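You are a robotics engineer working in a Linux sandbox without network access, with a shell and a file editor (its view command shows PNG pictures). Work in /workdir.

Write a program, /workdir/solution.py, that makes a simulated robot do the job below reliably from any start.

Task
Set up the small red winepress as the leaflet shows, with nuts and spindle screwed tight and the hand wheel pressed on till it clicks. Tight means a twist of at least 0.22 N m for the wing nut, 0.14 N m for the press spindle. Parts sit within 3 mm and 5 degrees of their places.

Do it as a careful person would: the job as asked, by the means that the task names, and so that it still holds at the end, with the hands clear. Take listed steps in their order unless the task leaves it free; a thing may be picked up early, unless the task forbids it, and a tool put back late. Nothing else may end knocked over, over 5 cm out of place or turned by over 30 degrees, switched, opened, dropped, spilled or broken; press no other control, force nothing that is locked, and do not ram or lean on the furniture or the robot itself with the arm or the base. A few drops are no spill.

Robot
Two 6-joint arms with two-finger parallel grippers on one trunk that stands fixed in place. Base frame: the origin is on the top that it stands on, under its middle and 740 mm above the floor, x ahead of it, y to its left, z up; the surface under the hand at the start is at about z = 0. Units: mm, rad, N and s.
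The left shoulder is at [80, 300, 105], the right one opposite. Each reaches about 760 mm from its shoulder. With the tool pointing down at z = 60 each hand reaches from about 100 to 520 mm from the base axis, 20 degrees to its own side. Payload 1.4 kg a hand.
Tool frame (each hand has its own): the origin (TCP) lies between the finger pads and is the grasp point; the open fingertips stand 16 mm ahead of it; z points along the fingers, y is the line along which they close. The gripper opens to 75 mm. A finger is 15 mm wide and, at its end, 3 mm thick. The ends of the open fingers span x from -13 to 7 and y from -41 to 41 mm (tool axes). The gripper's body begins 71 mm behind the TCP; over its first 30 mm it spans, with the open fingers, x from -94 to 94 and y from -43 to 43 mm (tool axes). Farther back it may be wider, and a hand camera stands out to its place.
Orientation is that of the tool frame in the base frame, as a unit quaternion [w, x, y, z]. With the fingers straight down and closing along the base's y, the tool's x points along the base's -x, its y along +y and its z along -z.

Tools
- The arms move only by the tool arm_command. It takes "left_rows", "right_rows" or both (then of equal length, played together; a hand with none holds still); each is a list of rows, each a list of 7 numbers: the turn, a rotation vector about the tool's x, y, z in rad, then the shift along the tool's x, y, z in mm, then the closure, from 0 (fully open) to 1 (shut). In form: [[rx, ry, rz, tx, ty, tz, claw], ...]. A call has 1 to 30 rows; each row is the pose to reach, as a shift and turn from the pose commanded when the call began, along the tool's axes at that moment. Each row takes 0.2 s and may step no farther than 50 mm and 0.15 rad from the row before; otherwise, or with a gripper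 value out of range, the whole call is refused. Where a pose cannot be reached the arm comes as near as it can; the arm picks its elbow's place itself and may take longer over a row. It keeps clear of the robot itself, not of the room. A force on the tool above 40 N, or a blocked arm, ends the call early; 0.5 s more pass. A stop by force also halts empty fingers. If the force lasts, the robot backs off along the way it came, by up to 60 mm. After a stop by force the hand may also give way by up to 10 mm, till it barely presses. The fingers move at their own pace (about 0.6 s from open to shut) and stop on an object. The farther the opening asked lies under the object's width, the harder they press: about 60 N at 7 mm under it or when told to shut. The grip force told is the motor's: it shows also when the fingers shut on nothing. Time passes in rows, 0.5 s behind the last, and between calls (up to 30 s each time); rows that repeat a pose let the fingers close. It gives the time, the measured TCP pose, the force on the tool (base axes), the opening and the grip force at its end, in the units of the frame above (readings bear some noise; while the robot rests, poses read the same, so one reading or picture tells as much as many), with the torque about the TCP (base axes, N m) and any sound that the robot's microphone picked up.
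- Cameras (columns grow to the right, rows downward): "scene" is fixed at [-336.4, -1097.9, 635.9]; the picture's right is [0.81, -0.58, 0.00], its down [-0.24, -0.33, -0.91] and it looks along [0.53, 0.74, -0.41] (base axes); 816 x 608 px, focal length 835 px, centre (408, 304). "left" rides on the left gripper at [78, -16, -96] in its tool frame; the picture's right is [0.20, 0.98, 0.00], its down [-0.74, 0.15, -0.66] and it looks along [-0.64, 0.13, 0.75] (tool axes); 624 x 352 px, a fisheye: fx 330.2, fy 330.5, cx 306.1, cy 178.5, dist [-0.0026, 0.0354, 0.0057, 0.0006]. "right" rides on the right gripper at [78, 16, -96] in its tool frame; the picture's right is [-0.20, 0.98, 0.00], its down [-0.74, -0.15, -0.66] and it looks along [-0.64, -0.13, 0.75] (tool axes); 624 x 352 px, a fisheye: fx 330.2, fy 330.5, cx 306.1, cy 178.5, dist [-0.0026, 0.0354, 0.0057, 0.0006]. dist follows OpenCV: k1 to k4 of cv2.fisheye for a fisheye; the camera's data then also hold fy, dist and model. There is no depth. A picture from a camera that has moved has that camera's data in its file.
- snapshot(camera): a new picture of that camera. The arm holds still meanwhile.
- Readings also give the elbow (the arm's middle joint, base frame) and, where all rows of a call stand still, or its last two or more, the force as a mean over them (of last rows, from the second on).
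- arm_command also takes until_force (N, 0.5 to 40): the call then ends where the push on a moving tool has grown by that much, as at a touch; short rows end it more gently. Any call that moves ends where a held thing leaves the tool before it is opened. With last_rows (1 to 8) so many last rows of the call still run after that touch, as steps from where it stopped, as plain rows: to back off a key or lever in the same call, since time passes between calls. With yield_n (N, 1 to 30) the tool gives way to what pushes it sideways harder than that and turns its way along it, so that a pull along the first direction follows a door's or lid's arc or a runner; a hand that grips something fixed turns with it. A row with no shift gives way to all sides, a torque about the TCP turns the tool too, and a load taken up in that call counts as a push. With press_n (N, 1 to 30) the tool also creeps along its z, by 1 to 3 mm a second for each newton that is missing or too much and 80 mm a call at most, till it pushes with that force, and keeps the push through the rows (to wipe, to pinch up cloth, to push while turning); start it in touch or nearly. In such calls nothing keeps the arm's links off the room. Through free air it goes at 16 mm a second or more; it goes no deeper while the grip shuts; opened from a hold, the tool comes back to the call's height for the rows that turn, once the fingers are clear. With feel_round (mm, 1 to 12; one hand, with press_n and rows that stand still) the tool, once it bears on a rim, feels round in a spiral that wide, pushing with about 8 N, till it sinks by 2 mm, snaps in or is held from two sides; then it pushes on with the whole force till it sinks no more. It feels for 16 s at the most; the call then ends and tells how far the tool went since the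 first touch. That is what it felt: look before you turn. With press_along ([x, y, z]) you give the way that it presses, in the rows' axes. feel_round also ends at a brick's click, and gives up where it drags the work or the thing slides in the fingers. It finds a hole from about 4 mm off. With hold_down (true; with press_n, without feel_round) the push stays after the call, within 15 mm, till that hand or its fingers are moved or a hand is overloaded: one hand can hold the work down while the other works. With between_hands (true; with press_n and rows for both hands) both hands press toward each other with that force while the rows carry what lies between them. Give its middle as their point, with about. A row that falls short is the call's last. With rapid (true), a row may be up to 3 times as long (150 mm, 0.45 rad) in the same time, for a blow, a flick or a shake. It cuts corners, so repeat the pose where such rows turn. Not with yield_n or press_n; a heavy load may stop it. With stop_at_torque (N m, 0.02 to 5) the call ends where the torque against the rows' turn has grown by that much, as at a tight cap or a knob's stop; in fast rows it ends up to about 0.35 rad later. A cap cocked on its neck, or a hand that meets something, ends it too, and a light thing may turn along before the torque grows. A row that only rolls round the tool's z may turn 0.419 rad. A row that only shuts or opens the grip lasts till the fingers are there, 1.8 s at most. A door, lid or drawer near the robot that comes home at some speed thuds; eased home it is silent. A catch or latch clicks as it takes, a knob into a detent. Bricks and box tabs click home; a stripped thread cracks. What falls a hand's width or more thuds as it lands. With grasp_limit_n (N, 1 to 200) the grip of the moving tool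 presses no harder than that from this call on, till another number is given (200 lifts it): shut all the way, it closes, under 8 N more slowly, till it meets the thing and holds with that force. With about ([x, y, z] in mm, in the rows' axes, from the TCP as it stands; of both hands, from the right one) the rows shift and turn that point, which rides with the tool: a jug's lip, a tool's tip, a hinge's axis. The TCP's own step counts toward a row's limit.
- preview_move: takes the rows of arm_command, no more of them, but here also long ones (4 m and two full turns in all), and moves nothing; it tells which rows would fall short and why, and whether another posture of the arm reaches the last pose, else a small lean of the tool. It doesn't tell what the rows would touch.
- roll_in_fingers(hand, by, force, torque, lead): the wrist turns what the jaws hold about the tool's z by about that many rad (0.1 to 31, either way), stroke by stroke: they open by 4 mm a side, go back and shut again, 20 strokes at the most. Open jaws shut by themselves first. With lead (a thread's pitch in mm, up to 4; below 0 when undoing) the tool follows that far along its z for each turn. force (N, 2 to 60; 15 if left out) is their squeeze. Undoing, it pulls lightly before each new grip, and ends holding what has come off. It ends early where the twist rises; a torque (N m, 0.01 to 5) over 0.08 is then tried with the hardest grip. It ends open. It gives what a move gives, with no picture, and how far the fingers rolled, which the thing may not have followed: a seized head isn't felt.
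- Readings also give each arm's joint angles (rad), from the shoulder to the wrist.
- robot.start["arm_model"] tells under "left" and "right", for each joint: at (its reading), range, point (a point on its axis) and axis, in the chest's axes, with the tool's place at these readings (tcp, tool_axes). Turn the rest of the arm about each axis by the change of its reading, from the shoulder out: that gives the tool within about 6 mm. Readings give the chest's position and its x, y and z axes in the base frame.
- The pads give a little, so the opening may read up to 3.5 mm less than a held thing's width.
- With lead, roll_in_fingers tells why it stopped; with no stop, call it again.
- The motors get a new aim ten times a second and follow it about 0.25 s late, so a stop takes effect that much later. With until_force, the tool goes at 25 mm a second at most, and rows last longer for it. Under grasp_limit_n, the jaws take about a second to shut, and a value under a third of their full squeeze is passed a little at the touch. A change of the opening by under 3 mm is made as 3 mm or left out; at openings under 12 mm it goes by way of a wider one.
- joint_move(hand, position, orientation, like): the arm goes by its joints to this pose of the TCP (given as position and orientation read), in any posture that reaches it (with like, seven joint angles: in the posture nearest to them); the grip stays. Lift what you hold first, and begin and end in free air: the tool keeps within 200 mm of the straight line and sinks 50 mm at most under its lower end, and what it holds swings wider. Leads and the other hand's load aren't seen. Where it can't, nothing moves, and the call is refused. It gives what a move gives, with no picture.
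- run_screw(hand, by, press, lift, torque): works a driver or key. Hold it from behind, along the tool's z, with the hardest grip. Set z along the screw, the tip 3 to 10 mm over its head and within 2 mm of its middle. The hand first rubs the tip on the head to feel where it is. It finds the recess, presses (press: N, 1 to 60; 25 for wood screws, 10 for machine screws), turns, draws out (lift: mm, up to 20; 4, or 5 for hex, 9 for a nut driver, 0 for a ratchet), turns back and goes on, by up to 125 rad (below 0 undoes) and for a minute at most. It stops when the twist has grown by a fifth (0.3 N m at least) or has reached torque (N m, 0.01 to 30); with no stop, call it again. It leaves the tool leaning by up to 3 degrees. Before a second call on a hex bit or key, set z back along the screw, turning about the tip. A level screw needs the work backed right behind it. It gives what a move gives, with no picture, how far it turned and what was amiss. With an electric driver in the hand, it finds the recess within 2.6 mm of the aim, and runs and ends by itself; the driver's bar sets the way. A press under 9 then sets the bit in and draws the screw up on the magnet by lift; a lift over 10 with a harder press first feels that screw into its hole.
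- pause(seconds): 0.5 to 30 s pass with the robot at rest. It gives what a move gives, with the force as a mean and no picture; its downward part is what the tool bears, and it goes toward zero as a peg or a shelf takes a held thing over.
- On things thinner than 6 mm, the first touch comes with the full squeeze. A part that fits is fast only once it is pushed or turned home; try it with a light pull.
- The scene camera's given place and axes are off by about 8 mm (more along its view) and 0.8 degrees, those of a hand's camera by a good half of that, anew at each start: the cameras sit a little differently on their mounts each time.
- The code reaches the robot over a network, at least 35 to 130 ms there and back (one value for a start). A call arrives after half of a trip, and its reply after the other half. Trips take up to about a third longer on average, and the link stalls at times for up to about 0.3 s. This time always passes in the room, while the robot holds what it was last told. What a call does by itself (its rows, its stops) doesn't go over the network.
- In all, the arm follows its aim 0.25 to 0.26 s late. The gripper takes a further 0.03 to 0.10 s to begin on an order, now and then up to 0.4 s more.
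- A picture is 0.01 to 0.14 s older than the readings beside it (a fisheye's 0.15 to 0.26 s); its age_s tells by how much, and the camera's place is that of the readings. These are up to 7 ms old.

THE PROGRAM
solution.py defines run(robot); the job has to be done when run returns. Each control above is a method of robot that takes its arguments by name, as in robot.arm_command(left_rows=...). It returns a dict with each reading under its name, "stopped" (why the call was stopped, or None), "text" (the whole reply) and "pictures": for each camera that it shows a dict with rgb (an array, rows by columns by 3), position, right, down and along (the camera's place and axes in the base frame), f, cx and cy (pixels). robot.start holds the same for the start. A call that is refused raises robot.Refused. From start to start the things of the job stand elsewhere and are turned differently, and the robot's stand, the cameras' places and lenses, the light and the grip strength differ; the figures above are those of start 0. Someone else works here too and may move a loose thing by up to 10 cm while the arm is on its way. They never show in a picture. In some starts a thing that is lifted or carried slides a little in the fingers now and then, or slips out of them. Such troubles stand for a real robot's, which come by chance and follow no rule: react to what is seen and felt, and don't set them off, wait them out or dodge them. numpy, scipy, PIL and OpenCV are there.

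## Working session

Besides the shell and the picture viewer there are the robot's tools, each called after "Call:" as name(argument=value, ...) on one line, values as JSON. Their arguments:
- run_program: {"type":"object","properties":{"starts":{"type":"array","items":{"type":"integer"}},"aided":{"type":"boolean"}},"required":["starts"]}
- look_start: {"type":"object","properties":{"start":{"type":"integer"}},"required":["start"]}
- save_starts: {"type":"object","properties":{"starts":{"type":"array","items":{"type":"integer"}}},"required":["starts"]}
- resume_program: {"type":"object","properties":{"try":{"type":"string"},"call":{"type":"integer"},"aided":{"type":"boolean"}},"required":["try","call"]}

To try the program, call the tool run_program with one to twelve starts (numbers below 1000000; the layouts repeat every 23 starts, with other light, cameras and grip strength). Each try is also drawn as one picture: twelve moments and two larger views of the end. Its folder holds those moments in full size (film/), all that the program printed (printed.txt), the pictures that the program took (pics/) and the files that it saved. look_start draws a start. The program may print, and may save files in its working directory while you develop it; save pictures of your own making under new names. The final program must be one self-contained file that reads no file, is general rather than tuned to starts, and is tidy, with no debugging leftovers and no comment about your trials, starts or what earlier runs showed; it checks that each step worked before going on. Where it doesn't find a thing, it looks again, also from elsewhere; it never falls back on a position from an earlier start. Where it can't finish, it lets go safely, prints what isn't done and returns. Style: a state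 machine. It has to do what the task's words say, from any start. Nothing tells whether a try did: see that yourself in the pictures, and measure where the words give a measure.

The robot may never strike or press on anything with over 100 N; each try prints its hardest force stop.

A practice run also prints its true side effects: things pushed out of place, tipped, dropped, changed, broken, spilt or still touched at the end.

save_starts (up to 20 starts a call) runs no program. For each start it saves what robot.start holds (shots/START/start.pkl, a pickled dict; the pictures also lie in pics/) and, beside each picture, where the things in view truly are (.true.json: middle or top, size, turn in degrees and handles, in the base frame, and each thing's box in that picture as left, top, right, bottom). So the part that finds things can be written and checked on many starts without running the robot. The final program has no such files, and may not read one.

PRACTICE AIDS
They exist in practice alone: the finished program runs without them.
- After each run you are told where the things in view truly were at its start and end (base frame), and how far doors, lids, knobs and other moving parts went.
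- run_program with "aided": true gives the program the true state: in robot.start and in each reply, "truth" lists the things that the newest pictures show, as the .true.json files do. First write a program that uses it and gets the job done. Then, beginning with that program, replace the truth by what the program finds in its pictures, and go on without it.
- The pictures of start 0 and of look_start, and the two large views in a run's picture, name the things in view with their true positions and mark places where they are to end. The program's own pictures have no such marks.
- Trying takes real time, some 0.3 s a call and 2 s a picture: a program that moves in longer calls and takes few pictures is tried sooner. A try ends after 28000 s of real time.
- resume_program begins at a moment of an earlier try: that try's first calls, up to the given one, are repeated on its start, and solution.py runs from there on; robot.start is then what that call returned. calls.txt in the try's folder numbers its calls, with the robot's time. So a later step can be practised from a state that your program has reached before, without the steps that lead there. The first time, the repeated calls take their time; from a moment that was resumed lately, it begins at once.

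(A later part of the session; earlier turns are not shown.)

```bash
cd /workdir && cat src/70_scene.py src/50_search.py
```

```text
# ---------------------------------------------------------------------------
# The scene: both arms and all things, kept up to date from pictures
# ---------------------------------------------------------------------------

# Postures of the left arm (mirrored for the right) whose pictures cover its side of the table.
SURVEY = np.array([
    [1.3, -0.15, 1.5, 1.4, 0.7, -1.9], [1.1, 0.2, 1.35, 1.3, 0.95, -1.85], [1.05, -0.35, 1.85, 1.4, 0.95, -1.85],
    [0.05, -0.1, 1.55, 1.25, 0.8, -1.8], [-0.35, 0.1, 1.25, 1.3, 0.45, -1.8], [-0.2, -0.4, 1.55, 1.45, 0, 0],
    [-0.35, -0.2, 1.55, 1.45, -0.8, 1.85], [0.25, -0.1, 1.65, 1.3, -0.85, 1.8], [-0.3, -0.55, 1.85, 1.45, -0.9, 1.8]])
SURVEY_OPENINGS = (75, 15, 45, 15, 15, 75, 15, 30, 15)
PARK = np.array([0.6, -0.5, 1.6, 1.35, 0, 0])
FINDING_ORDER = ("press", "ring", "hoop", "yoke", "rack", "block", "plunger", "wheel", "beaker", "parcel", "spindle", "nut")
ON_TABLE = np.array([1, 1, 0.02, 2e-4, 2e-4, 0.02])
USUAL_SUPPORT = {"parcel": 0.35, "spindle": 0.56, "beaker": 0.63, "nut": 0.66}
CONVINCING, DOUBTFUL = 0.62, 0.45
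COARSE_TO_FINE = ((12, 5), (8, 2.5), (4, 1.3), (3, 0.8))


def mirrored(q, side):
    return q * [side, 1, 1, 1, side, side]


class Sighting:
    """A shape that is fixed to a frame, as one picture shows it."""

    def __init__(self, picture, frame, shape, screens, reach, offset=np.eye(4)):
        self.picture, self.frame, self.offset = picture, frame, offset
        self.edges = Edges(picture, shape, self.pose, screens, reach)

    @property
    def pose(self):
        return inv(self.picture.eye.pose) @ self.frame.pose @ self.offset

    def term(self, blur):
        T, G = self.frame.relative(self.picture.eye)
        return (adjoint(inv(self.offset)) @ G, *self.edges.pull(T @ self.offset, blur))


class Scene:
    def __init__(self, robot):
        self.belief = Belief()
        self.arms = [Arm(robot, self.belief, hand) for hand in ("left", "right")]
        counts = dict.fromkeys(SHAPES, 1) | {"stave": 8, "nut": 2}
        self.things = [Thing(self.belief, kind) for kind, count in counts.items() for _ in range(count)]
        self.press, self.bench, self.searching = self.one("press"), None, False
        for stave, place in zip(self.all("stave"), RACK_PLACES):
            stave.put(place, [0.4, 0.4, 0.1, 0.002, 0.002, 0.01], self.one("rack"))

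    def all(self, kind):
        return [thing for thing in self.things if thing.kind == kind]

    def one(self, kind):
        return self.all(kind)[0]

    def fit(self, sightings, schedule):
        """Updates the belief from the sightings that `sightings(reach)` makes, coarse to fine."""
        def rounds():
            for reach, blur in schedule:
                seen = [sighting for sighting in sightings(reach) if sighting.edges.count > 3]
                for _ in range(3):
                    yield [sighting.term(blur) for sighting in seen]
        self.belief.update(rounds())

    def sightings(self, pictures, things, reach):
        known = [thing for thing in self.things if thing.known]
        poses = np.array([thing.pose for thing in known])
        for picture in pictures:
            seen = inv(picture.eye.pose) @ poses
            middles = np.array([apply(T, thing.shape.middle) for T, thing in zip(seen, known)])
            cones = np.arcsin(np.minimum(1, [thing.shape.radius for thing in known] / norm(middles)))
            for k, thing in enumerate(known):
                if thing in things and angle_between(middles[k], UP) < 1.0 + cones[k]:
                    near = np.flatnonzero(angle_between(middles, middles[k]) < cones + cones[k])
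                    screens = [apply(seen[j], known[j].shape.triangles) for j in near if j != k]
                    yield Sighting(picture, thing, thing.shape, [picture.gripper] + screens, reach)

    def finger_sightings(self, pictures, reach):
        for picture, side in itertools.product(pictures, (1, -1)):
            others = np.r_[GRIPPER_BODY.triangles, THICK_FINGERS[-side].triangles - [0, side * picture.opening / 2, 0]]
            screens = [apply(inv(picture.eye.local.value), others)]
            yield Sighting(picture, picture.eye.parent, FINGERS[side], screens, reach, shift(y=side * picture.opening / 2))

    def survey(self):
        """Takes pictures from above with both hands. Each keeps the arm's slack at its moment."""
        for arm in self.arms:
            arm.fix_aim()
            part = np.linspace(0, 1, 9)[1:]
            lean = turn(2, arm.q[0]) @ turn(1, -0.55 * part) @ turn(2, -arm.q[0])
            lift = shift(z=(270 - arm.pose[2, 3]) * part) @ about(arm.pose[:3, 3], lean) @ arm.pose
            arm.follow(np.r_[arm.tool.joints_for(lift), [mirrored(PARK, arm.side)]])
        pictures = []
        for arm in self.arms:
            for q, opening in zip(mirrored(SURVEY, arm.side), SURVEY_OPENINGS):
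                arm.claw = 1 - opening / FULL_OPENING
                arm.follow(np.linspace(arm.q, q, 30))
                tool = Tool(arm.tool.parent, arm.side, arm.tool.errors, self.belief.add(np.zeros(6), SLACK), arm.q)
                pictures.append(arm.snapshot(Frame(self.belief, tool, arm.eye.local)))
            arm.follow(np.linspace(arm.q, mirrored(PARK, arm.side), 30))
        return pictures

    def find_mount(self, arm, pictures):
        """Tries the camera all round its given place, and keeps the place from which the fingers fit best."""
        seen = list(self.finger_sightings([picture for picture in pictures if picture.wood is arm.wood], 30))
        moves = shift(*lattice(span(8, 1), span(8, 1), span(12, 2)).T)
        scores = sum(sighting.edges.agreement(inv(moves) @ sighting.pose, 2).sum(1) for sighting in seen)
        arm.eye.local.value = arm.eye.local.value @ moves[scores.argmax()]

    def calibrate(self, pictures):
        """Finds the arms' errors from the fingers, from shared features and from the table's plane."""
        for arm in self.arms:
            self.find_mount(arm, pictures)
        self.fit(lambda reach: self.finger_sightings(pictures, reach), COARSE_TO_FINE[1:])
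        for picture in pictures:
            picture.place_gripper()
        features = {picture: picture.features() for picture in pictures}
        overlaps = [Overlap(a, b, features) for a, b in itertools.combinations(pictures, 2)]
        overlaps = [overlap for overlap in overlaps if overlap.rays.shape[1] >= 8]
        self.belief.update([overlap.term(blur) for overlap in overlaps] for blur in (30, 20, 12, 8, 5, 3, 2, 1, 1))
        table = table_plane(pictures)
        for arm in self.arms:
            arm.tool.parent.local.value = inv(table) @ arm.tool.parent.pose
        ahead = level_grid((120, -150), (500, 150), 10).reshape(-1, 3)
        for arm in self.arms:
            own = [(picture, apply(inv(picture.eye.pose), ahead)) for picture in pictures if picture.wood is arm.wood]
            seen = [picture.tints_at(points[picture.shows(points, [picture.gripper])]) for picture, points in own]
            arm.wood[:] = np.median(np.concatenate(seen), 0)
        return overlaps

    def take_stock(self):
        """Surveys the table, calibrates both arms and finds the things."""
        lasting = len(self.belief.unknowns)
        pictures = self.survey()
        overlaps = self.calibrate(pictures)
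        top = TopView(pictures, AREA)
        self.bench = Bench(top)
        sheet = find_leaflet(np.concatenate([overlap.points() for overlap in overlaps]))
        if sheet is not None:
            self.one("leaflet").put(sheet, ON_TABLE * [2, 2, 1, 1, 1, 0.5])
        for kind in FINDING_ORDER:
            for thing in self.all(kind):
                self.locate(thing, top, RESTS[kind][:1], 0.15)
        self.fit(lambda reach: self.sightings(pictures, self.parts(), reach), COARSE_TO_FINE[2:])
        self.belief.drop_after(lasting)

    def parts(self):
        return [thing for thing in self.things if thing.known and thing.kind != "leaflet"]

    def support(self, picture, thing):
        """How well the picture bears out a thing's outline, against what is usual; 0 if it hardly shows it."""
        for sighting in self.sightings([picture], [thing], 3):
            if sighting.edges.count > 12:
                return sighting.edges.agreement(sighting.pose, 0.9).mean() / USUAL_SUPPORT.get(thing.kind, 0.72)
        return 0.0

    def examine(self, arm, thing, doubt, frame=None, instead=None, slides=()):
        """Fits the scene to a new picture and tells how well it bears the thing out.

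        The fit is tried with the thing as it was, shifted by `doubt`, at `instead` and lower by each of the `slides`;
        if none of these convinces, also with the arm farther off. A thing that no fit finds is left as it was.
        """
        picture, eye = arm.snapshot(), arm.eye.pose[:3, 3]
        near = [other for other in self.parts() if other is thing or norm(other.middle - eye) < 200 + other.shape.radius]
        before, slid = self.belief.save(), [shift(z=-slide) @ thing.pose for slide in slides]

        def attempt(scale, handicap, pose=None, wide=False):
            self.belief.restore(before)
            if pose is not None:
                thing.local.value = thing.local.value @ inv(thing.pose) @ pose
            thing.loosen(scale * doubt, frame)
            self.belief.loosen(arm.tool.slack, 3 * SLACK * wide)
            thing.root.loosen(3 * ON_TABLE * (wide and thing.root is not thing))
            self.fit(lambda reach: self.sightings([picture], near, reach), ((26, 10),) * wide + COARSE_TO_FINE)
            support = self.support(picture, thing)
            return support - handicap, support, self.belief.save()

        outcomes = [attempt(0.1, 0), attempt(1, 0.1)] + ([] if instead is None else [attempt(0.3, -0.03, instead)])
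        outcomes += [attempt(0.5, 0.07, pose) for pose in slid]
        if max(outcome[1] for outcome in outcomes) < CONVINCING + 0.15:
            outcomes += [attempt(0.1, 0.1, instead, True), attempt(2.5, 0.15, None, True)]
        _, support, state = max(outcomes, key=lambda outcome: outcome[0])
        self.belief.restore(state if support > DOUBTFUL else before)
        if support <= DOUBTFUL:
            near = [other for other in near if other is not thing]
            self.fit(lambda reach: self.sightings([picture], near, reach), COARSE_TO_FINE)
        return support

    def locate(self, thing, top, rests, least_merit):
        """Looks for a thing wherever the table is free."""
        thing.found = False
        staves = [stave.local.value for stave in self.all("stave") if stave.parent is thing and stave.found]
        shape = make_rack(staves) if thing.kind == "rack" else thing.shape
        grid = top.grid + 4 * UP
        allowed = self.bench.inset(grid) > (-70 if thing.missed_at else -30)
        allowed &= np.minimum(self.distance(grid, 10), stand_distance(grid)) > 3
        guesses = [Guess(thing.kind, shape, pose, top.pictures) for rest in rests
                   for pose in top.candidates(thing.kind, shape, *rest, allowed, 3 if shape.radius > 50 else 8)]
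        guesses = [guess for guess in guesses if self.distance(apply(guess.pose, shape.skin), 0).min() > -5]

        def merit(guess):
            return guess.merit - 0.08 * sum(norm(guess.middle - place) < 10 for place in thing.missed_at)

        best = max(guesses, key=merit, default=None)
        if best and merit(best) > least_merit:
            reverse = Guess(thing.kind, shape, about(best.middle, turn(2, np.pi)) @ best.pose, top.pictures)
            thing.put(max(best, reverse, key=merit).pose, 2 * ON_TABLE)
            self.bench.take_in(apply(thing.pose, shape.skin))

    def distance(self, points, enough, but=()):
        """The distance of points from the things, exact up to `enough`."""
        nearest = np.full(points.shape[:-1], float(enough))
        solids = [(thing.shape, thing.pose) for thing in self.things if thing.known and thing not in but]
        for shape, pose in solids:
            offsets = points - apply(pose, shape.middle)
            near = np.einsum("...i,...i", offsets, offsets) < (shape.radius + enough) ** 2
            if near.any():
                nearest[near] = np.minimum(nearest[near], shape.distance(apply(inv(pose), points[near])))
        return nearest
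# ---------------------------------------------------------------------------
# Finding the table and the things on it
# ---------------------------------------------------------------------------

AREA = np.array([[20.0, -760.0], [780.0, 860.0]])
CELL = 2.0
LYING = turn(0, np.pi / 2)
LYING_NUT = shift(z=8.4) @ LYING @ shift(z=-11)
TIPPED_NUT = shift(z=7.2) @ turn(0, 122 * DEG) @ shift(z=-11)

# The ways in which a thing can rest on the table, the usual one first, each with the turn after which
# it looks the same.
RESTS = {
    "press": [(np.eye(4), 2 * np.pi)],
    "ring": [(np.eye(4), np.pi / 4)],
    "hoop": [(np.eye(4), np.pi / 4)],
    "yoke": [(np.eye(4), np.pi)],
    "rack": [(np.eye(4), 2 * np.pi)],
    "block": [(np.eye(4), np.pi / 2)],
    "beaker": [(np.eye(4), 0)],
    "parcel": [(np.eye(4), 0)],
    "plunger": [(np.eye(4), 0)],
    "wheel": [(np.eye(4), 0)],
    "nut": [(LYING_NUT, 2 * np.pi), (np.eye(4), np.pi), (TIPPED_NUT, 2 * np.pi),
            (LYING_NUT @ turn(2, 20 * DEG), 2 * np.pi), (LYING_NUT @ turn(2, -20 * DEG), 2 * np.pi)],
    "spindle": [(shift(z=11.5) @ turn(0, 83 * DEG) @ shift(z=-39), 2 * np.pi)],
    "stave": [(np.eye(4), np.pi), (shift(z=6) @ turn(1, np.pi / 2) @ shift(z=-45), 2 * np.pi),
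              (shift(z=13) @ LYING @ shift(z=-45), 2 * np.pi)],
}

# The ways to lay a thing down, the best first. A nut that is laid with its wings level rolls over.
STEADY_RESTS = RESTS | {"nut": RESTS["nut"][1:]}

# Redness, yellowness and brightness against the table's wood, and how much they vary.
RED, BLACK, OAK = (0.8, -0.3, -0.5), (-0.29, -0.5, -0.72), (0.12, 0.2, -0.35)
TINTS = {
    "press": ((0.25, -0.05, -0.5), (0.3, 0.2, 0.4)), "hoop": (RED, (0.35, 0.25, 0.4)), "yoke": (RED, (0.35, 0.25, 0.4)),
    "ring": (BLACK, (0.15, 0.2, 0.3)), "wheel": (BLACK, (0.15, 0.2, 0.3)),
    "rack": (OAK, (0.12, 0.2, 0.3)), "plunger": (OAK, (0.12, 0.2, 0.3)), "stave": ((0.11, 0.23, -0.05), (0.06, 0.1, 0.25)),
    "block": ((-0.03, 0, 0), (0.1, 0.15, 0.2)), "parcel": ((-0.06, -0.03, 0.02), (0.08, 0.12, 0.12)),
    "beaker": ((-0.14, -0.24, -0.2), (0.12, 0.15, 0.2)), "nut": ((-0.03, 0.4, -0.1), (0.12, 0.18, 0.3)),
    "spindle": ((-0.22, -0.42, -0.25), (0.1, 0.16, 0.3)),
}


def tint_misfit(kind, tint, channels=3):
    usual, spread = TINTS[kind]
    return (((tint - usual) / spread)[..., :channels] ** 2).sum(-1)


def level_grid(low, high, step):
    x, y = (np.arange(a, b, step) for a, b in zip(low, high))
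    return np.stack(np.broadcast_arrays(x[:, None], y[None], 0.0), -1)


def table_plane(pictures):
    """The frame of the nearly level plane on which the pictures' textures agree best."""
    tile, heights = 10, span(40, 2)
    grid = level_grid((60, -700), (710, 800), 5)
    total, squares = np.zeros((2, len(heights)) + grid.shape[:2], np.float32)
    for picture in pictures:
        grey = np.float32(picture.rgb).sum(2)
        fine = cv2.GaussianBlur(grey, (0, 0), 1.0) - cv2.GaussianBlur(grey, (0, 0), 2.5)
        fine *= picture.open_pixels() / np.sqrt(cv2.GaussianBlur(fine ** 2, (0, 0), 5) + 9)
        into = inv(picture.eye.pose)
        under, level, over = (picture.project(apply(into, grid + z * UP)) for z in (-40, 0, 40))
        for k, u in enumerate(heights / 40):
            texture = sample(fine, level + u * (over - under) / 2 + u * u * ((over + under) / 2 - level))
            total[k] += texture
            squares[k] += texture ** 2
    rows, columns = np.array(grid.shape[:2]) // tile
    match = (total ** 2 - squares).reshape(len(heights), rows, tile, columns, tile).mean((2, 4))
    match = np.arcsinh(match.reshape(len(heights), -1))
    middles = grid.reshape(rows, tile, columns, tile, 3).mean((1, 3)).reshape(-1, 3) - [350, 0, -1]
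    plane = np.zeros(3)
    for steps in ((0.005, 0.003, 2), (0.001, 0.0006, 0.4)):
        planes = plane + lattice(span(12, 1), span(12, 1), span(12, 1)) * steps
        index = (planes @ middles.T - heights[0]) / 2
        scores = sum(np.interp(at, np.arange(len(heights)), m) for at, m in zip(index.T, match.T))
        plane = planes[scores.argmax()]
    return motion([350, 0, plane[2], plane[1], -plane[0], 0]) @ shift(x=-350)


def find_leaflet(points):
    """The pose of the leaning sheet on which the most features lie."""
    points = points[(points[:, 2] > 15) & (points[:, 0] < AREA[1, 0] - 40)]
    best, pose = 40, None
    for yaw in span(15, 0.5) * DEG:
        sheet = apply(inv(turn(2, yaw) @ LEAFLET_LEAN), points)
        for level in sheet[:40 * (len(sheet) // 40):len(sheet) // 40 or 1, 2]:
            across = np.sort(sheet[np.abs(sheet[:, 2] - level) < 2.5, 1])
            ends = np.searchsorted(across, across + 410)
            first = (ends - np.arange(len(ends))).argmax()
            if ends[first] - first > best:
                best, middle = ends[first] - first, np.percentile(across[first:ends[first]], [0.5, 99.5]).mean()
                pose = turn(2, yaw) @ shift(level / LEAFLET_LEAN[0, 2], middle)
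    return pose


class Bench:
    """The bare wood. Past its rim other things may stand, the taller the farther out."""

    def __init__(self, top):
        wood = np.uint8((np.abs(top.paint[..., :2]) < [0.22, 0.24]).all(-1))
        gains, cells = cv2.morphologyEx(wood, cv2.MORPH_OPEN, np.ones((9, 9))).ravel() - 0.3, top.grid.reshape(-1, 3)
        self.inward, self.rim = np.array([[1.0, 0]]), AREA[0, :1]
        for side in (90, -90, 180):
            normals = turn(2, (side + span(6, 0.5)) * DEG)[:, :2, 0]
            levels = (np.int32((cells[:, :2] @ normal + 1000) / CELL) for normal in normals)
            cut_off = np.cumsum([np.bincount(level, gains * (self.inset(cells) > 0), 1000) for level in levels], 1)
            k, level = np.unravel_index(cut_off.argmin(), cut_off.shape)
            self.inward, self.rim = np.r_[self.inward, [normals[k]]], np.r_[self.rim, (level + 1) * CELL - 1000]
        self.gaps = CELL * cv2.distanceTransform(cv2.medianBlur(wood, 7), cv2.DIST_L2, 3)

    def bare(self, points):
        """How far points are from anything that isn't the colour of wood."""
        cells = ((points[..., :2] - AREA[0]) / CELL).astype(int).clip(0, np.array(self.gaps.shape) - 1)
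        return self.gaps[cells[..., 0], cells[..., 1]]

    def take_in(self, points):
        """Moves the rim out past points at which a part was found."""
        self.rim = np.minimum(self.rim, (points[:, :2] @ self.inward.T).min(0))

    def inset(self, points):
        return (points[..., :2] @ self.inward.T - self.rim).min(-1)

    def height(self, points):
        return np.clip(-0.6 * (self.inset(points) + 15), 0, 130)


class TopView:
    """The pictures laid onto level planes, on which level edges keep their true shape."""

    MARGIN = 90

    def __init__(self, pictures, area):
        self.pictures, self.low = pictures, area[0]
        self.grid = level_grid(*area, CELL)
        self.masks = [picture.open_pixels() for picture in pictures]
        self.slices, self.paint = {}, self.tints(10)

    def layers(self, z):
        """Per picture: the window of cells that it shows, their colours and their weights."""
        for picture, mask in zip(self.pictures, self.masks):
            eye = picture.eye.pose
            into = inv(eye)
            coarse = self.grid[::8, ::8] + z * UP
            quality = ((eye[2, 3] - z) / norm(coarse - eye[:3, 3])).clip(0, 1)
            cells = np.argwhere((sample(mask, picture.project(apply(into, coarse))) > 0) & (quality > 0.5))
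            if not len(cells):
                continue
            window = tuple(slice(max(0, 8 * a - 8), 8 * b + 9) for a, b in zip(cells.min(0), cells.max(0)))
            points = self.grid[window] + z * UP
            uv = picture.project(apply(into, points))
            steep = ((eye[2, 3] - z) / norm(points - eye[:3, 3]) - 0.5).clip(0, 1)
            blur = max(0.3, 0.35 * CELL * picture.focal[0] / max(eye[2, 3] - z, 60))
            colours = sample(cv2.GaussianBlur(picture.rgb, (0, 0), blur), uv)
            yield picture, window, colours, np.float32(2 * steep * sample(mask, uv))

    def edges(self, z):
        if z not in self.slices:
            total = np.zeros((8,) + self.grid.shape[:2], np.float32)
            weights = np.full(self.grid.shape[:2], 0.1, np.float32)
            for _, window, colours, weight in self.layers(z):
                gx, gy, noise = colour_gradients(colours)
                for k, edge in enumerate(edge_maps(gy, gx, noise)):
                    total[k][window] += weight * edge
                weights[window] += weight
            spread = [cv2.GaussianBlur(cv2.dilate(edge / weights, np.ones((2, 2))), (0, 0), 0.7) for edge in total]
            self.slices[z] = [np.pad(np.int8(100 * (edge - cv2.blur(edge, (15, 15)))), self.MARGIN)
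                              for edge in spread]
        return self.slices[z]

    def tints(self, z):
        """Each cell's tint against the wood; far from any tint where no picture shows the cell."""
        total = np.zeros(self.grid.shape[:2] + (4,), np.float32) + [0.01, 0.01, 0.01, 1e-3]
        for picture, window, colours, weight in self.layers(z):
            total[window] += np.dstack([picture.against_wood(tints(colours)) * weight[..., None], weight])
        return np.float32(total[..., :3] / total[..., 3:])

    def candidates(self, kind, shape, rest, period, allowed, count):
        """The poses at which the shape's outline from above and its colour fit best."""
        far = turn(0, np.pi) @ shift(z=-3000) @ rest
        points, tangents, _ = outline(shape, far, 2 / 3000)
        chosen = np.linspace(0, len(points) - 1, min(len(points), 70)).astype(int)
        points, tangents = apply(rest, points[chosen]), tangents[chosen] @ rest[:3, :3].T
        levels = np.array([6, 11, 16, 22, 26, 33, 39, 48, 60, 66, 96, 167, 192])
        levels = levels[np.abs(points[:, 2:] - levels).argmin(1)]
        rows, columns = self.grid.shape[:2]
        skin = apply(rest, shape.skin[::8])
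        paint = np.exp(-tint_misfit(kind, self.paint, 2) / 2) * 20 * len(points) / len(skin)
        paint = np.pad(np.int16(paint), self.MARGIN)
        best, best_yaw = np.zeros((rows, columns), np.int16), np.zeros((rows, columns), np.float32)
        for yaw in np.linspace(0, period, int(period * norm(points[:, :2]).mean() / 2.5) + 2)[:-1]:
            score = np.zeros((rows, columns), np.int16)
            cells = np.rint(apply(turn(2, yaw), points)[:, :2] / CELL).astype(int) + self.MARGIN
            for (i, j), k, z in zip(cells, normal_index(apply(turn(2, yaw), tangents)), levels):
                score += self.edges(z)[k][i:i + rows, j:j + columns]
            for i, j in np.rint(apply(turn(2, yaw), skin)[:, :2] / CELL).astype(int) + self.MARGIN:
                score += paint[i:i + rows, j:j + columns]
            best_yaw[score > best] = yaw
            np.maximum(best, score, out=best)
        poses, best = [], best * allowed
        for _ in range(count):
            i, j = np.unravel_index(best.argmax(), best.shape)
            poses.append(shift(*self.grid[i, j] - [1, 1, 0]) @ turn(2, best_yaw[i, j]) @ rest)
            best[max(0, i - 6):i + 7, max(0, j - 6):j + 7] = 0
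        return poses


class Guess:
    """A shape at a pose on the table, fitted to the pictures that show it best and judged by all that show it."""

    def __init__(self, kind, shape, pose, pictures):
        self.kind, self.shape, self.pose = kind, shape, pose
        self.into = {picture: inv(picture.eye.pose) for picture in pictures}
        best = pictures = [edges.picture for edges in self.outlines(pictures, 1)]
        for reach, blur in ((6, 2.5), (4, 1.2), (3, 0.8)):
            found = [edges for edges in self.outlines(best, reach) if edges.share > 0.4]
            found = sorted(found, key=lambda edges: -edges.count)[:5]
            best = [edges.picture for edges in found]
            for _ in range(3 if found else 0):
                self.slide(found, blur)
        found, self.support, self.tint = self.outlines(pictures, 3), 0.0, np.zeros(3)
        if best and found:
            blur = 0.7 + shape.radius / 220
            agreement = np.concatenate([edges.agreement(self.seen_in(edges.picture), blur) for edges in found])
            self.support = agreement.sum() / (len(agreement) + 10)
            self.tint = np.median([self.tint_in(picture) for picture in best], 0)

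    @property
    def middle(self):
        return apply(self.pose, self.shape.middle)

    @property
    def merit(self):
        return self.support - 0.02 * tint_misfit(self.kind, self.tint)

    def seen_in(self, picture):
        return self.into[picture] @ self.pose

    def outlines(self, pictures, reach):
        found = (Edges(picture, self.shape, self.seen_in(picture), [picture.gripper], reach) for picture in pictures)
        return [edges for edges in found if edges.count > 8]

    def slide(self, found, blur):
        frame = shift(*self.middle)
        ways = adjoint(inv(self.pose) @ frame)[:, [0, 1, 5]]
        H, g = map(sum, zip(*(edges.pull(self.seen_in(edges.picture), blur) for edges in found)))
        step = np.linalg.solve(ways.T @ H @ ways + np.diag([0.05, 0.05, 30]), ways.T @ g)
        self.pose = frame @ shift(*step[:2]) @ turn(2, step[2]) @ inv(frame) @ self.pose

    def tint_in(self, picture):
        T, ring = self.seen_in(picture), polygon(self.shape.radius + 8, 0, 40, self.middle[:2])
        own, around = (picture.tints_at(points[picture.shows(points, [apply(T, self.shape.triangles), picture.gripper])])
                       for points in (apply(T, self.shape.skin), apply(self.into[picture], ring)))
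        if not len(own) or not len(around):
            return np.zeros(3)
        return np.r_[picture.against_wood(np.median(own, 0))[:2], np.median(own[:, 2]) - np.median(around[:, 2])]
```

```bash
cd /workdir && cat src/85_hands.py
```

```text
# ---------------------------------------------------------------------------
# What one hand does: taking, fitting, screwing, pressing and letting go
# ---------------------------------------------------------------------------

MOVED_ON_TABLE = np.array([5, 5, 0.2, 0.002, 0.002, 0.1])
LEANING = np.array([0, 0, 0, 0.04, 0.04, 0])
IN_HAND = np.array([0.8, 0.25, 0.8, 0.006, 0.008, 0.01])
SLID_IN_HAND = np.array([1, 1, 4, 0.015, 0.015, 0.02])
SLIDES = (5, 10, 15, 20)
LET_GO = np.array([1, 1, 1, 0.015, 0.015, 0.025])
ON_THREAD = np.array([0.2, 0.2, 0.3, 0.003, 0.003, 0.03])
PLAY = np.array([0.3, 0.3, 0.05, 0.001, 0.001, 0.005])
ROW_STEP = np.array([1, 1, 1, 0.02, 0.02, 0.03, 0.4])
SPIRAL = [key(0, np.sqrt(k) * np.array([np.cos(2.4 * k), np.sin(2.4 * k)])) for k in range(10)]
SWING = 0.55
TABLE = types.SimpleNamespace(pose=np.eye(4))


def bearing(pose):
    return heading(pose[:3, 1]) - np.pi / 2


def convincing(thing):
    """The support that a picture has to give a thing; less for one that was found again after a miss."""
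    return CONVINCING * 0.8 ** len(thing.missed_at)


class Hand(Pilot):
    def __init__(self, scene, arm):
        super().__init__(scene, arm)
        self.hold = self.grasped = None
        self.tried = []

    def pinch(self, hold):
        return self.arm.pose @ inv(hold.pose) @ hold.pinch

    def move_to(self, pose, speed=8, free=True):
        self.arm.follow(within_limits(self.arm.straight(pose), 0.015), speed, free)

    def settle_at(self, pose, tolerance, point=ORIGIN, swing=1.0):
        """Works off what the friction has left between a point of the tool and where the pose wants it."""
        for _ in range(4):
            if norm((apply(self.arm.pose, point) - apply(pose, point)) * [1, 1, 0.5]) < tolerance:
                break
            self.arm.settle(within_limits(self.arm.tool.joints_for(pose), 0.015), point, swing)

    def try_posture(self, pose):
        """Travels to a pose. The posture is noted, so that a step that has to be redone is done differently."""
        self.tried.append(self.arm.tool.joints_for(pose))
        self.travel(self.tried[-1])

    def inspect(self, thing, doubt, instead=None, as_wanted=lambda: True):
        """Looks at a thing, also from elsewhere unless it shows as wanted, and tells whether it was seen."""
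        sights, seen = [], False
        while True:
            shown = self.scene.examine(self.arm, thing, doubt, instead=instead) > convincing(thing)
            if shown and as_wanted():
                return True
            sights.append(unit(thing.middle - self.arm.eye.pose[:3, 3]))
            seen, q = seen or shown, self.viewpoint(thing.middle, 190, 50, sights) if len(sights) < 3 else None
            if q is None:
                return seen
            self.travel(q)

    def look_round(self, point):
        """Pictures of the table round a point, from several sides."""
        pictures = []
        self.withdraw()
        self.arm.grip(FULL_OPENING)
        for pitch in (75, 60, 60):
            q = self.viewpoint(point, 290, pitch, [unit(point - picture.eye.pose[:3, 3]) for picture in pictures])
            if q is not None:
                self.travel(q)
                pictures.append(self.arm.still_picture())
        return pictures

    def look_everywhere(self):
        pictures = []
        for q, opening in zip(mirrored(SURVEY, self.arm.side), SURVEY_OPENINGS):
            if self.room(q[None], FULL_OPENING)[0] > WIDE - 6:
                self.arm.grip(opening)
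                self.travel(q)
                pictures.append(self.arm.still_picture())
        self.park()
        return pictures

    def approach(self, thing, twin, hold):
        """Goes down to a thing with open fingers, unless the pictures on the way show that it is gone."""
        arm = self.arm
        grasp = thing.pose @ twin @ hold.pose
        top = apply(thing.pose, thing.shape.ends.reshape(-1, 3))[:, 2].max()
        doubt, least = MOVED_ON_TABLE + LEANING * (thing.parent is not None), 0.77 * convincing(thing)
        arm.grip(hold.opening)
        self.try_posture(shift(z=top + 40 - grasp[2, 3]) @ grasp)
        if self.scene.examine(arm, thing, doubt) < least:
            return False
        self.move_to(shift(z=14) @ thing.pose @ twin @ hold.pose, 10)
        return self.scene.examine(arm, thing, doubt / 3) > least

    def take(self, thing, twin, hold):
        """Pinches a thing and lifts it, out of its seat the way it came; tells whether the pinch was good."""
        arm, part = self.arm, PARTS[thing.kind]
        pose, base = thing.pose @ twin, self.scene.one(part.base)
        lifts = part.entry[::-1, :3] @ base.pose[:3, :3].T if thing.parent is base else [part.lift * UP]
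        self.move_to(pose @ hold.pose, 5)
        self.settle_at(pose @ hold.pose, 1.6, FINGERTIP, 0.75)
        if hold.sink:
            rows = arm.tool.joints_for(descent(*-hold.sink * np.linspace(0, 1.5, 12).clip(0, 1)) @ pose @ hold.pose)
            arm.bear(rows, FINGERTIP, np.linspace(-1, 1.5, 12).clip(0), SWING * np.linspace(1, 0, 12))
        else:
            arm.relax()
        off = six_vector(inv(pose @ hold.pinch) @ self.pinch(hold))
        arm.grip(0, part.force)
        if not hold.fits(arm.opening):
            arm.grip(hold.opening)
            return False
        self.hold, arm.held, thing.missed_at = hold, thing, []
        thing.put(self.pinch(hold) @ inv(hold.pinch @ motion(off * [1, 0, 1, 0, 1, 0])), IN_HAND, arm.tool, self.pinch(hold))
        self.grasped = thing.local.value
        arm.friction.expect_load(part.weight, apply(thing.local.value, thing.shape.middle))
        for lifted in shift(*np.transpose(lifts)) @ arm.pose:
            self.move_to(lifted, 6)
        self.look_at_load()
        return True

    def has_load(self):
        return self.arm.opening > 2.5

    def look_at_load(self):
        if not self.has_load():
            raise Trouble(f"the {self.arm.held.kind} has slipped out of the fingers")
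        pinch = shift(*self.pinch(self.hold)[:3, 3])
        self.scene.examine(self.arm, self.arm.held, SLID_IN_HAND, pinch, self.arm.pose @ self.grasped, SLIDES)

    def tool_pose(self, pose):
        """Where the tool is when its load has this pose."""
        return pose @ inv(self.arm.held.local.value)

    def guide(self, berth, start, keys):
        """Aims the load from one key to the next; the soft arm yields to what it touches."""
        keys = np.r_[[start], keys]
        counts = (np.abs(np.diff(keys, axis=0)) / ROW_STEP).max(1).astype(int) + 1
        rows = [np.linspace(a, b, n + 1)[1:] for a, b, n in zip(keys, keys[1:], counts)]
        rows = np.concatenate(rows + [keys[-1:]] * 6)
        swings = SWING * np.minimum(1, np.arange(len(rows))[::-1] / 6)
        q = self.arm.tool.joints_for(self.tool_pose(berth.pose(rows)))
        self.arm.bear(q, self.arm.held.local.value[:3, 3], rows[:, 6], swings)

    def line_up(self, berth, place):
        thing = self.arm.held
        self.move_to(self.tool_pose(berth.pose(place)), 4)
        berth.base.loosen(PLAY)
        self.look_at_load()
        if not self.hold.fits(self.arm.opening):
            raise Trouble(f"the {thing.kind} has turned in the fingers")
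        self.settle_at(self.tool_pose(berth.pose(place)), 0.8, thing.local.value[:3, 3])

    def try_seat(self, berth, start, aim, allowance):
        """One try to get the load from `start` to where it is let go; its height may read high by `allowance`."""
        thing = self.arm.held
        part = PARTS[thing.kind]
        last = start + aim
        self.line_up(berth, last)
        if len(part.catch):
            self.guide(berth, last, part.catch + aim)
            if berth.offset(thing)[1] > part.caught + allowance:
                return False
            aim = key(0, berth.place(thing)[:2])
            last = part.catch[-1] + aim
        self.guide(berth, last, part.home + aim)
        aside, above, _ = berth.offset(thing)
        return above < part.deep and (part.stride > 0 or aside < 1.1)

    def insert(self, berth):
        """Carries the load to its seat and tries, aiming a little differently each time, till it is in."""
        arm, part = self.arm, PARTS[self.arm.held.kind]
        self.try_posture(self.tool_pose(berth.pose(part.entry[0])))
        self.look_at_load()
        for place in part.entry[1:-1]:
            self.move_to(self.tool_pose(berth.pose(place)), 6)
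        start = part.entry[-1]
        for tries, aim in enumerate(SPIRAL):
            if self.try_seat(berth, start, aim * part.stride, min(0.3 * tries, 1.2)):
                return
            arm.relax()
            height = berth.offset(arm.held)[1]
            start = key(max(start[2], height + 3))
            self.move_to(shift(z=start[2] - height) @ arm.pose, 4, False)
        for place in part.entry[-2::-1]:
            self.move_to(self.tool_pose(berth.pose(place)), 6)
        raise Trouble(f"the {arm.held.kind} doesn't go into its seat")

    def fall(self, spots):
        """How far above some spots on the table the load has to be let go, because the hand is in the way."""
        return (self.dip(self.tool_pose(spots), self.hold.opening) - 1).clip(0, 20)

    def set_down(self, spot):
        thing, over = self.arm.held, shift(z=self.fall(spot)) @ spot
        self.try_posture(self.tool_pose(shift(z=18) @ over))
        self.look_at_load()
        self.move_to(self.tool_pose(shift(z=4) @ over), 4, False)
        place = shift(*over[:3, 3])
        self.guide(Berth(TABLE, place, inv(place) @ over), key(4), [key(-1), key(-1, down=0.5)])
        self.let_go(None)
        thing.put(shift(*(thing.pose - spot)[:2, 3]) @ spot, ON_TABLE)

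    def let_go(self, parent):
        arm, thing = self.arm, self.arm.held
        arm.friction.expect_load(0.0)
        arm.relax()
        thing.put(thing.pose, LET_GO, parent)
        arm.held = None
        arm.grip(min(FULL_OPENING, arm.opening + 9))

    def drag(self, thing, hooked, pull):
        """Draws a thing over the table with the shut fingertips."""
        arm, before = self.arm, thing.middle
        arm.grip(0, 10)
        self.try_posture(shift(z=25) @ hooked)
        self.scene.examine(arm, thing, MOVED_ON_TABLE)
        hooked = shift(*(thing.middle - before)[:2]) @ hooked
        self.move_to(hooked, 5)
        self.settle_at(hooked, 2, FINGER_EDGE)
        self.move_to(shift(*pull + 8 * unit(pull)) @ hooked, 6, False)
        arm.relax()
        self.move_to(shift(*25 * UP - 6 * unit(pull)) @ arm.pose, 6, False)
        thing.put(shift(*pull) @ thing.pose, ON_TABLE)

    def press(self, wheel, thumb):
        """Presses two fingertips on the wheel's web, harder and harder, till it has clicked and sinks no more."""
        arm = self.arm
        arm.grip(THUMB_OPENING)
        self.travel(arm.tool.joints_for(shift(*apply(wheel.pose, (WEB_TOP + 14) * UP)) @ thumb))
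        self.scene.examine(arm, wheel, LET_GO)
        pose = shift(*apply(wheel.pose, WEB_TOP * UP)) @ thumb
        self.move_to(shift(z=8) @ pose, 4)
        self.settle_at(shift(z=8) @ pose, 1, FINGER_EDGE)
        self.move_to(shift(z=-2) @ pose, 3, False)
        rows, forces = np.tile(arm.tool.joints_for(shift(z=-2) @ pose), (5, 1)), np.zeros(5)
        for force in CLICK_FORCES:
            forces, height = np.linspace(forces[-1], force, 6)[1:], arm.pose[2, 3]
            arm.bear(rows, FINGER_EDGE, forces)
            if arm.clicked and force > 25 and height - arm.pose[2, 3] < 2 or norm((arm.pose - pose)[:2, 3]) > 8:
                break
        arm.bear(rows, FINGER_EDGE, np.linspace(forces[-1], 0, 5))
        self.move_to(shift(z=16) @ pose, 6, False)


class Screwing:
    """Turns a part on its thread, stroke by stroke, between the bearings `high` and `low`."""

    def __init__(self, thing, hand, grips, low, high):
        self.thing, self.hand, self.arm, self.thread = thing, hand, hand.arm, THREADS[thing.kind]
        self.grips, self.low, self.high = grips, low, high
        self.grip, self.strokes, self.snug, self.mark = None, 0, False, self.thread.tight

    axis = property(lambda self: shift(*self.thing.pose[:3, 3]))
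    bearing = property(lambda self: self.low + (bearing(self.arm.pose) - self.low + 0.6) % (2 * np.pi) - 0.6)

    def take_hold(self):
        """Goes back round the part with open fingers, and pinches it as far back as it allows."""
        arm, hand, thread = self.arm, self.hand, self.thread
        period = 2 * np.pi / len(thread.twins)
        yaw = heading(self.thing.pose[:, 0])
        starts = [self.high - (self.high - yaw - (pinch.azimuth - 90) * DEG) % period for pinch in thread.pinches]
        grip, start = int(np.argmax(starts)), max(starts)
        arm.grip(thread.opening)
        arm.fix_aim()
        if self.grip is None:
            hand.travel(arm.tool.joints_for(shift(z=20) @ self.axis @ turn(2, start) @ self.grips[grip]))
        else:
            part = np.linspace(0, 1, 12)[1:]
            way = turn(2, self.bearing + part * (start - self.bearing)) @ between(*self.grips[[self.grip, grip]], part)
            arm.follow(arm.tool.joints_for(self.axis @ way), 42)
        if self.grip is None or self.strokes % 3 == 0 or self.snug:
            hand.scene.examine(arm, self.thing, 3 * ON_THREAD)
        pose = self.axis @ turn(2, start) @ self.grips[grip]
        if norm((arm.pose - pose)[:3, 3]) > 5:
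            hand.move_to(pose, 5)
        hand.settle_at(pose, 2.2)
        arm.relax()
        arm.grip(0, thread.force)
        self.grip, self.strokes = grip, self.strokes + 1
        if not max(0.5, thread.pinches[grip].width - 6) < arm.opening < thread.pinches[grip].width + 4:
            raise Trouble(f"the fingers closed to {arm.opening:.0f} mm on the {self.thing.kind}")
        self.held_at, self.held = self.bearing, (arm.pose, self.thing.pose)

    def screwed(self, angles):
        """The motion of the part when it is turned on from where it was pinched."""
        origin = self.held[1][:3, 3]
        return shift(z=-angles * self.thread.lead / (2 * np.pi)) @ about(origin, turn(2, -angles))

    def postures(self, angles):
        return self.arm.tool.joints_for(self.screwed(angles) @ self.held[0])

    def turn_through(self, rows, **options):
        try:
            self.arm.send(self.arm.lead_for(np.r_[rows, rows[-1:]]), **options)
        finally:
            self.thing.put(self.screwed(self.held_at - self.bearing) @ self.held[1], ON_THREAD, self.thing.parent)

    def run_down(self):
        """A whole stroke, unless the part comes snug on the way."""
        rows = paced(self.postures(np.linspace(0, self.held_at - self.low, 30)), 33)
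        try:
            self.turn_through(rows, stop_at_torque=self.thread.snug)
        except Trouble:
            if "torque" not in str(self.arm.reply["stopped"]):
                raise
            self.snug = True
        self.snug |= self.arm.twist > self.thread.snug

    def tighten(self):
        """Turns on in small steps, and tells whether the twist has reached its mark.

        The mark has a reserve over the twist that is asked for, part of which is given up if the grip keeps slipping.
        """
        arm, opening, twists = self.arm, self.arm.opening, [0.0]
        for angle in np.arange(self.held_at - self.bearing, self.held_at - self.low + 0.05, 4 * DEG)[1:]:
            self.turn_through(self.postures(angle - np.array([2, 0]) * DEG))
            twists.append(arm.twist)
            if twists[-1] > self.mark * (1 if twists[-2] > 0.7 * self.mark else 1.5):
                return True
            if abs(arm.opening - opening) > 2:
                break
        if len(twists) > 1:
            self.snug = max(twists) > 0.6 * self.thread.snug
        if max(twists) > 0.7 * self.mark:
            self.mark = max(0.94 * self.mark, 0.8 * self.thread.tight)
        return False

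    def let_go(self):
        self.arm.relax()
        self.arm.grip(self.thread.opening)
        self.arm.fix_aim()
        self.hand.withdraw()
```

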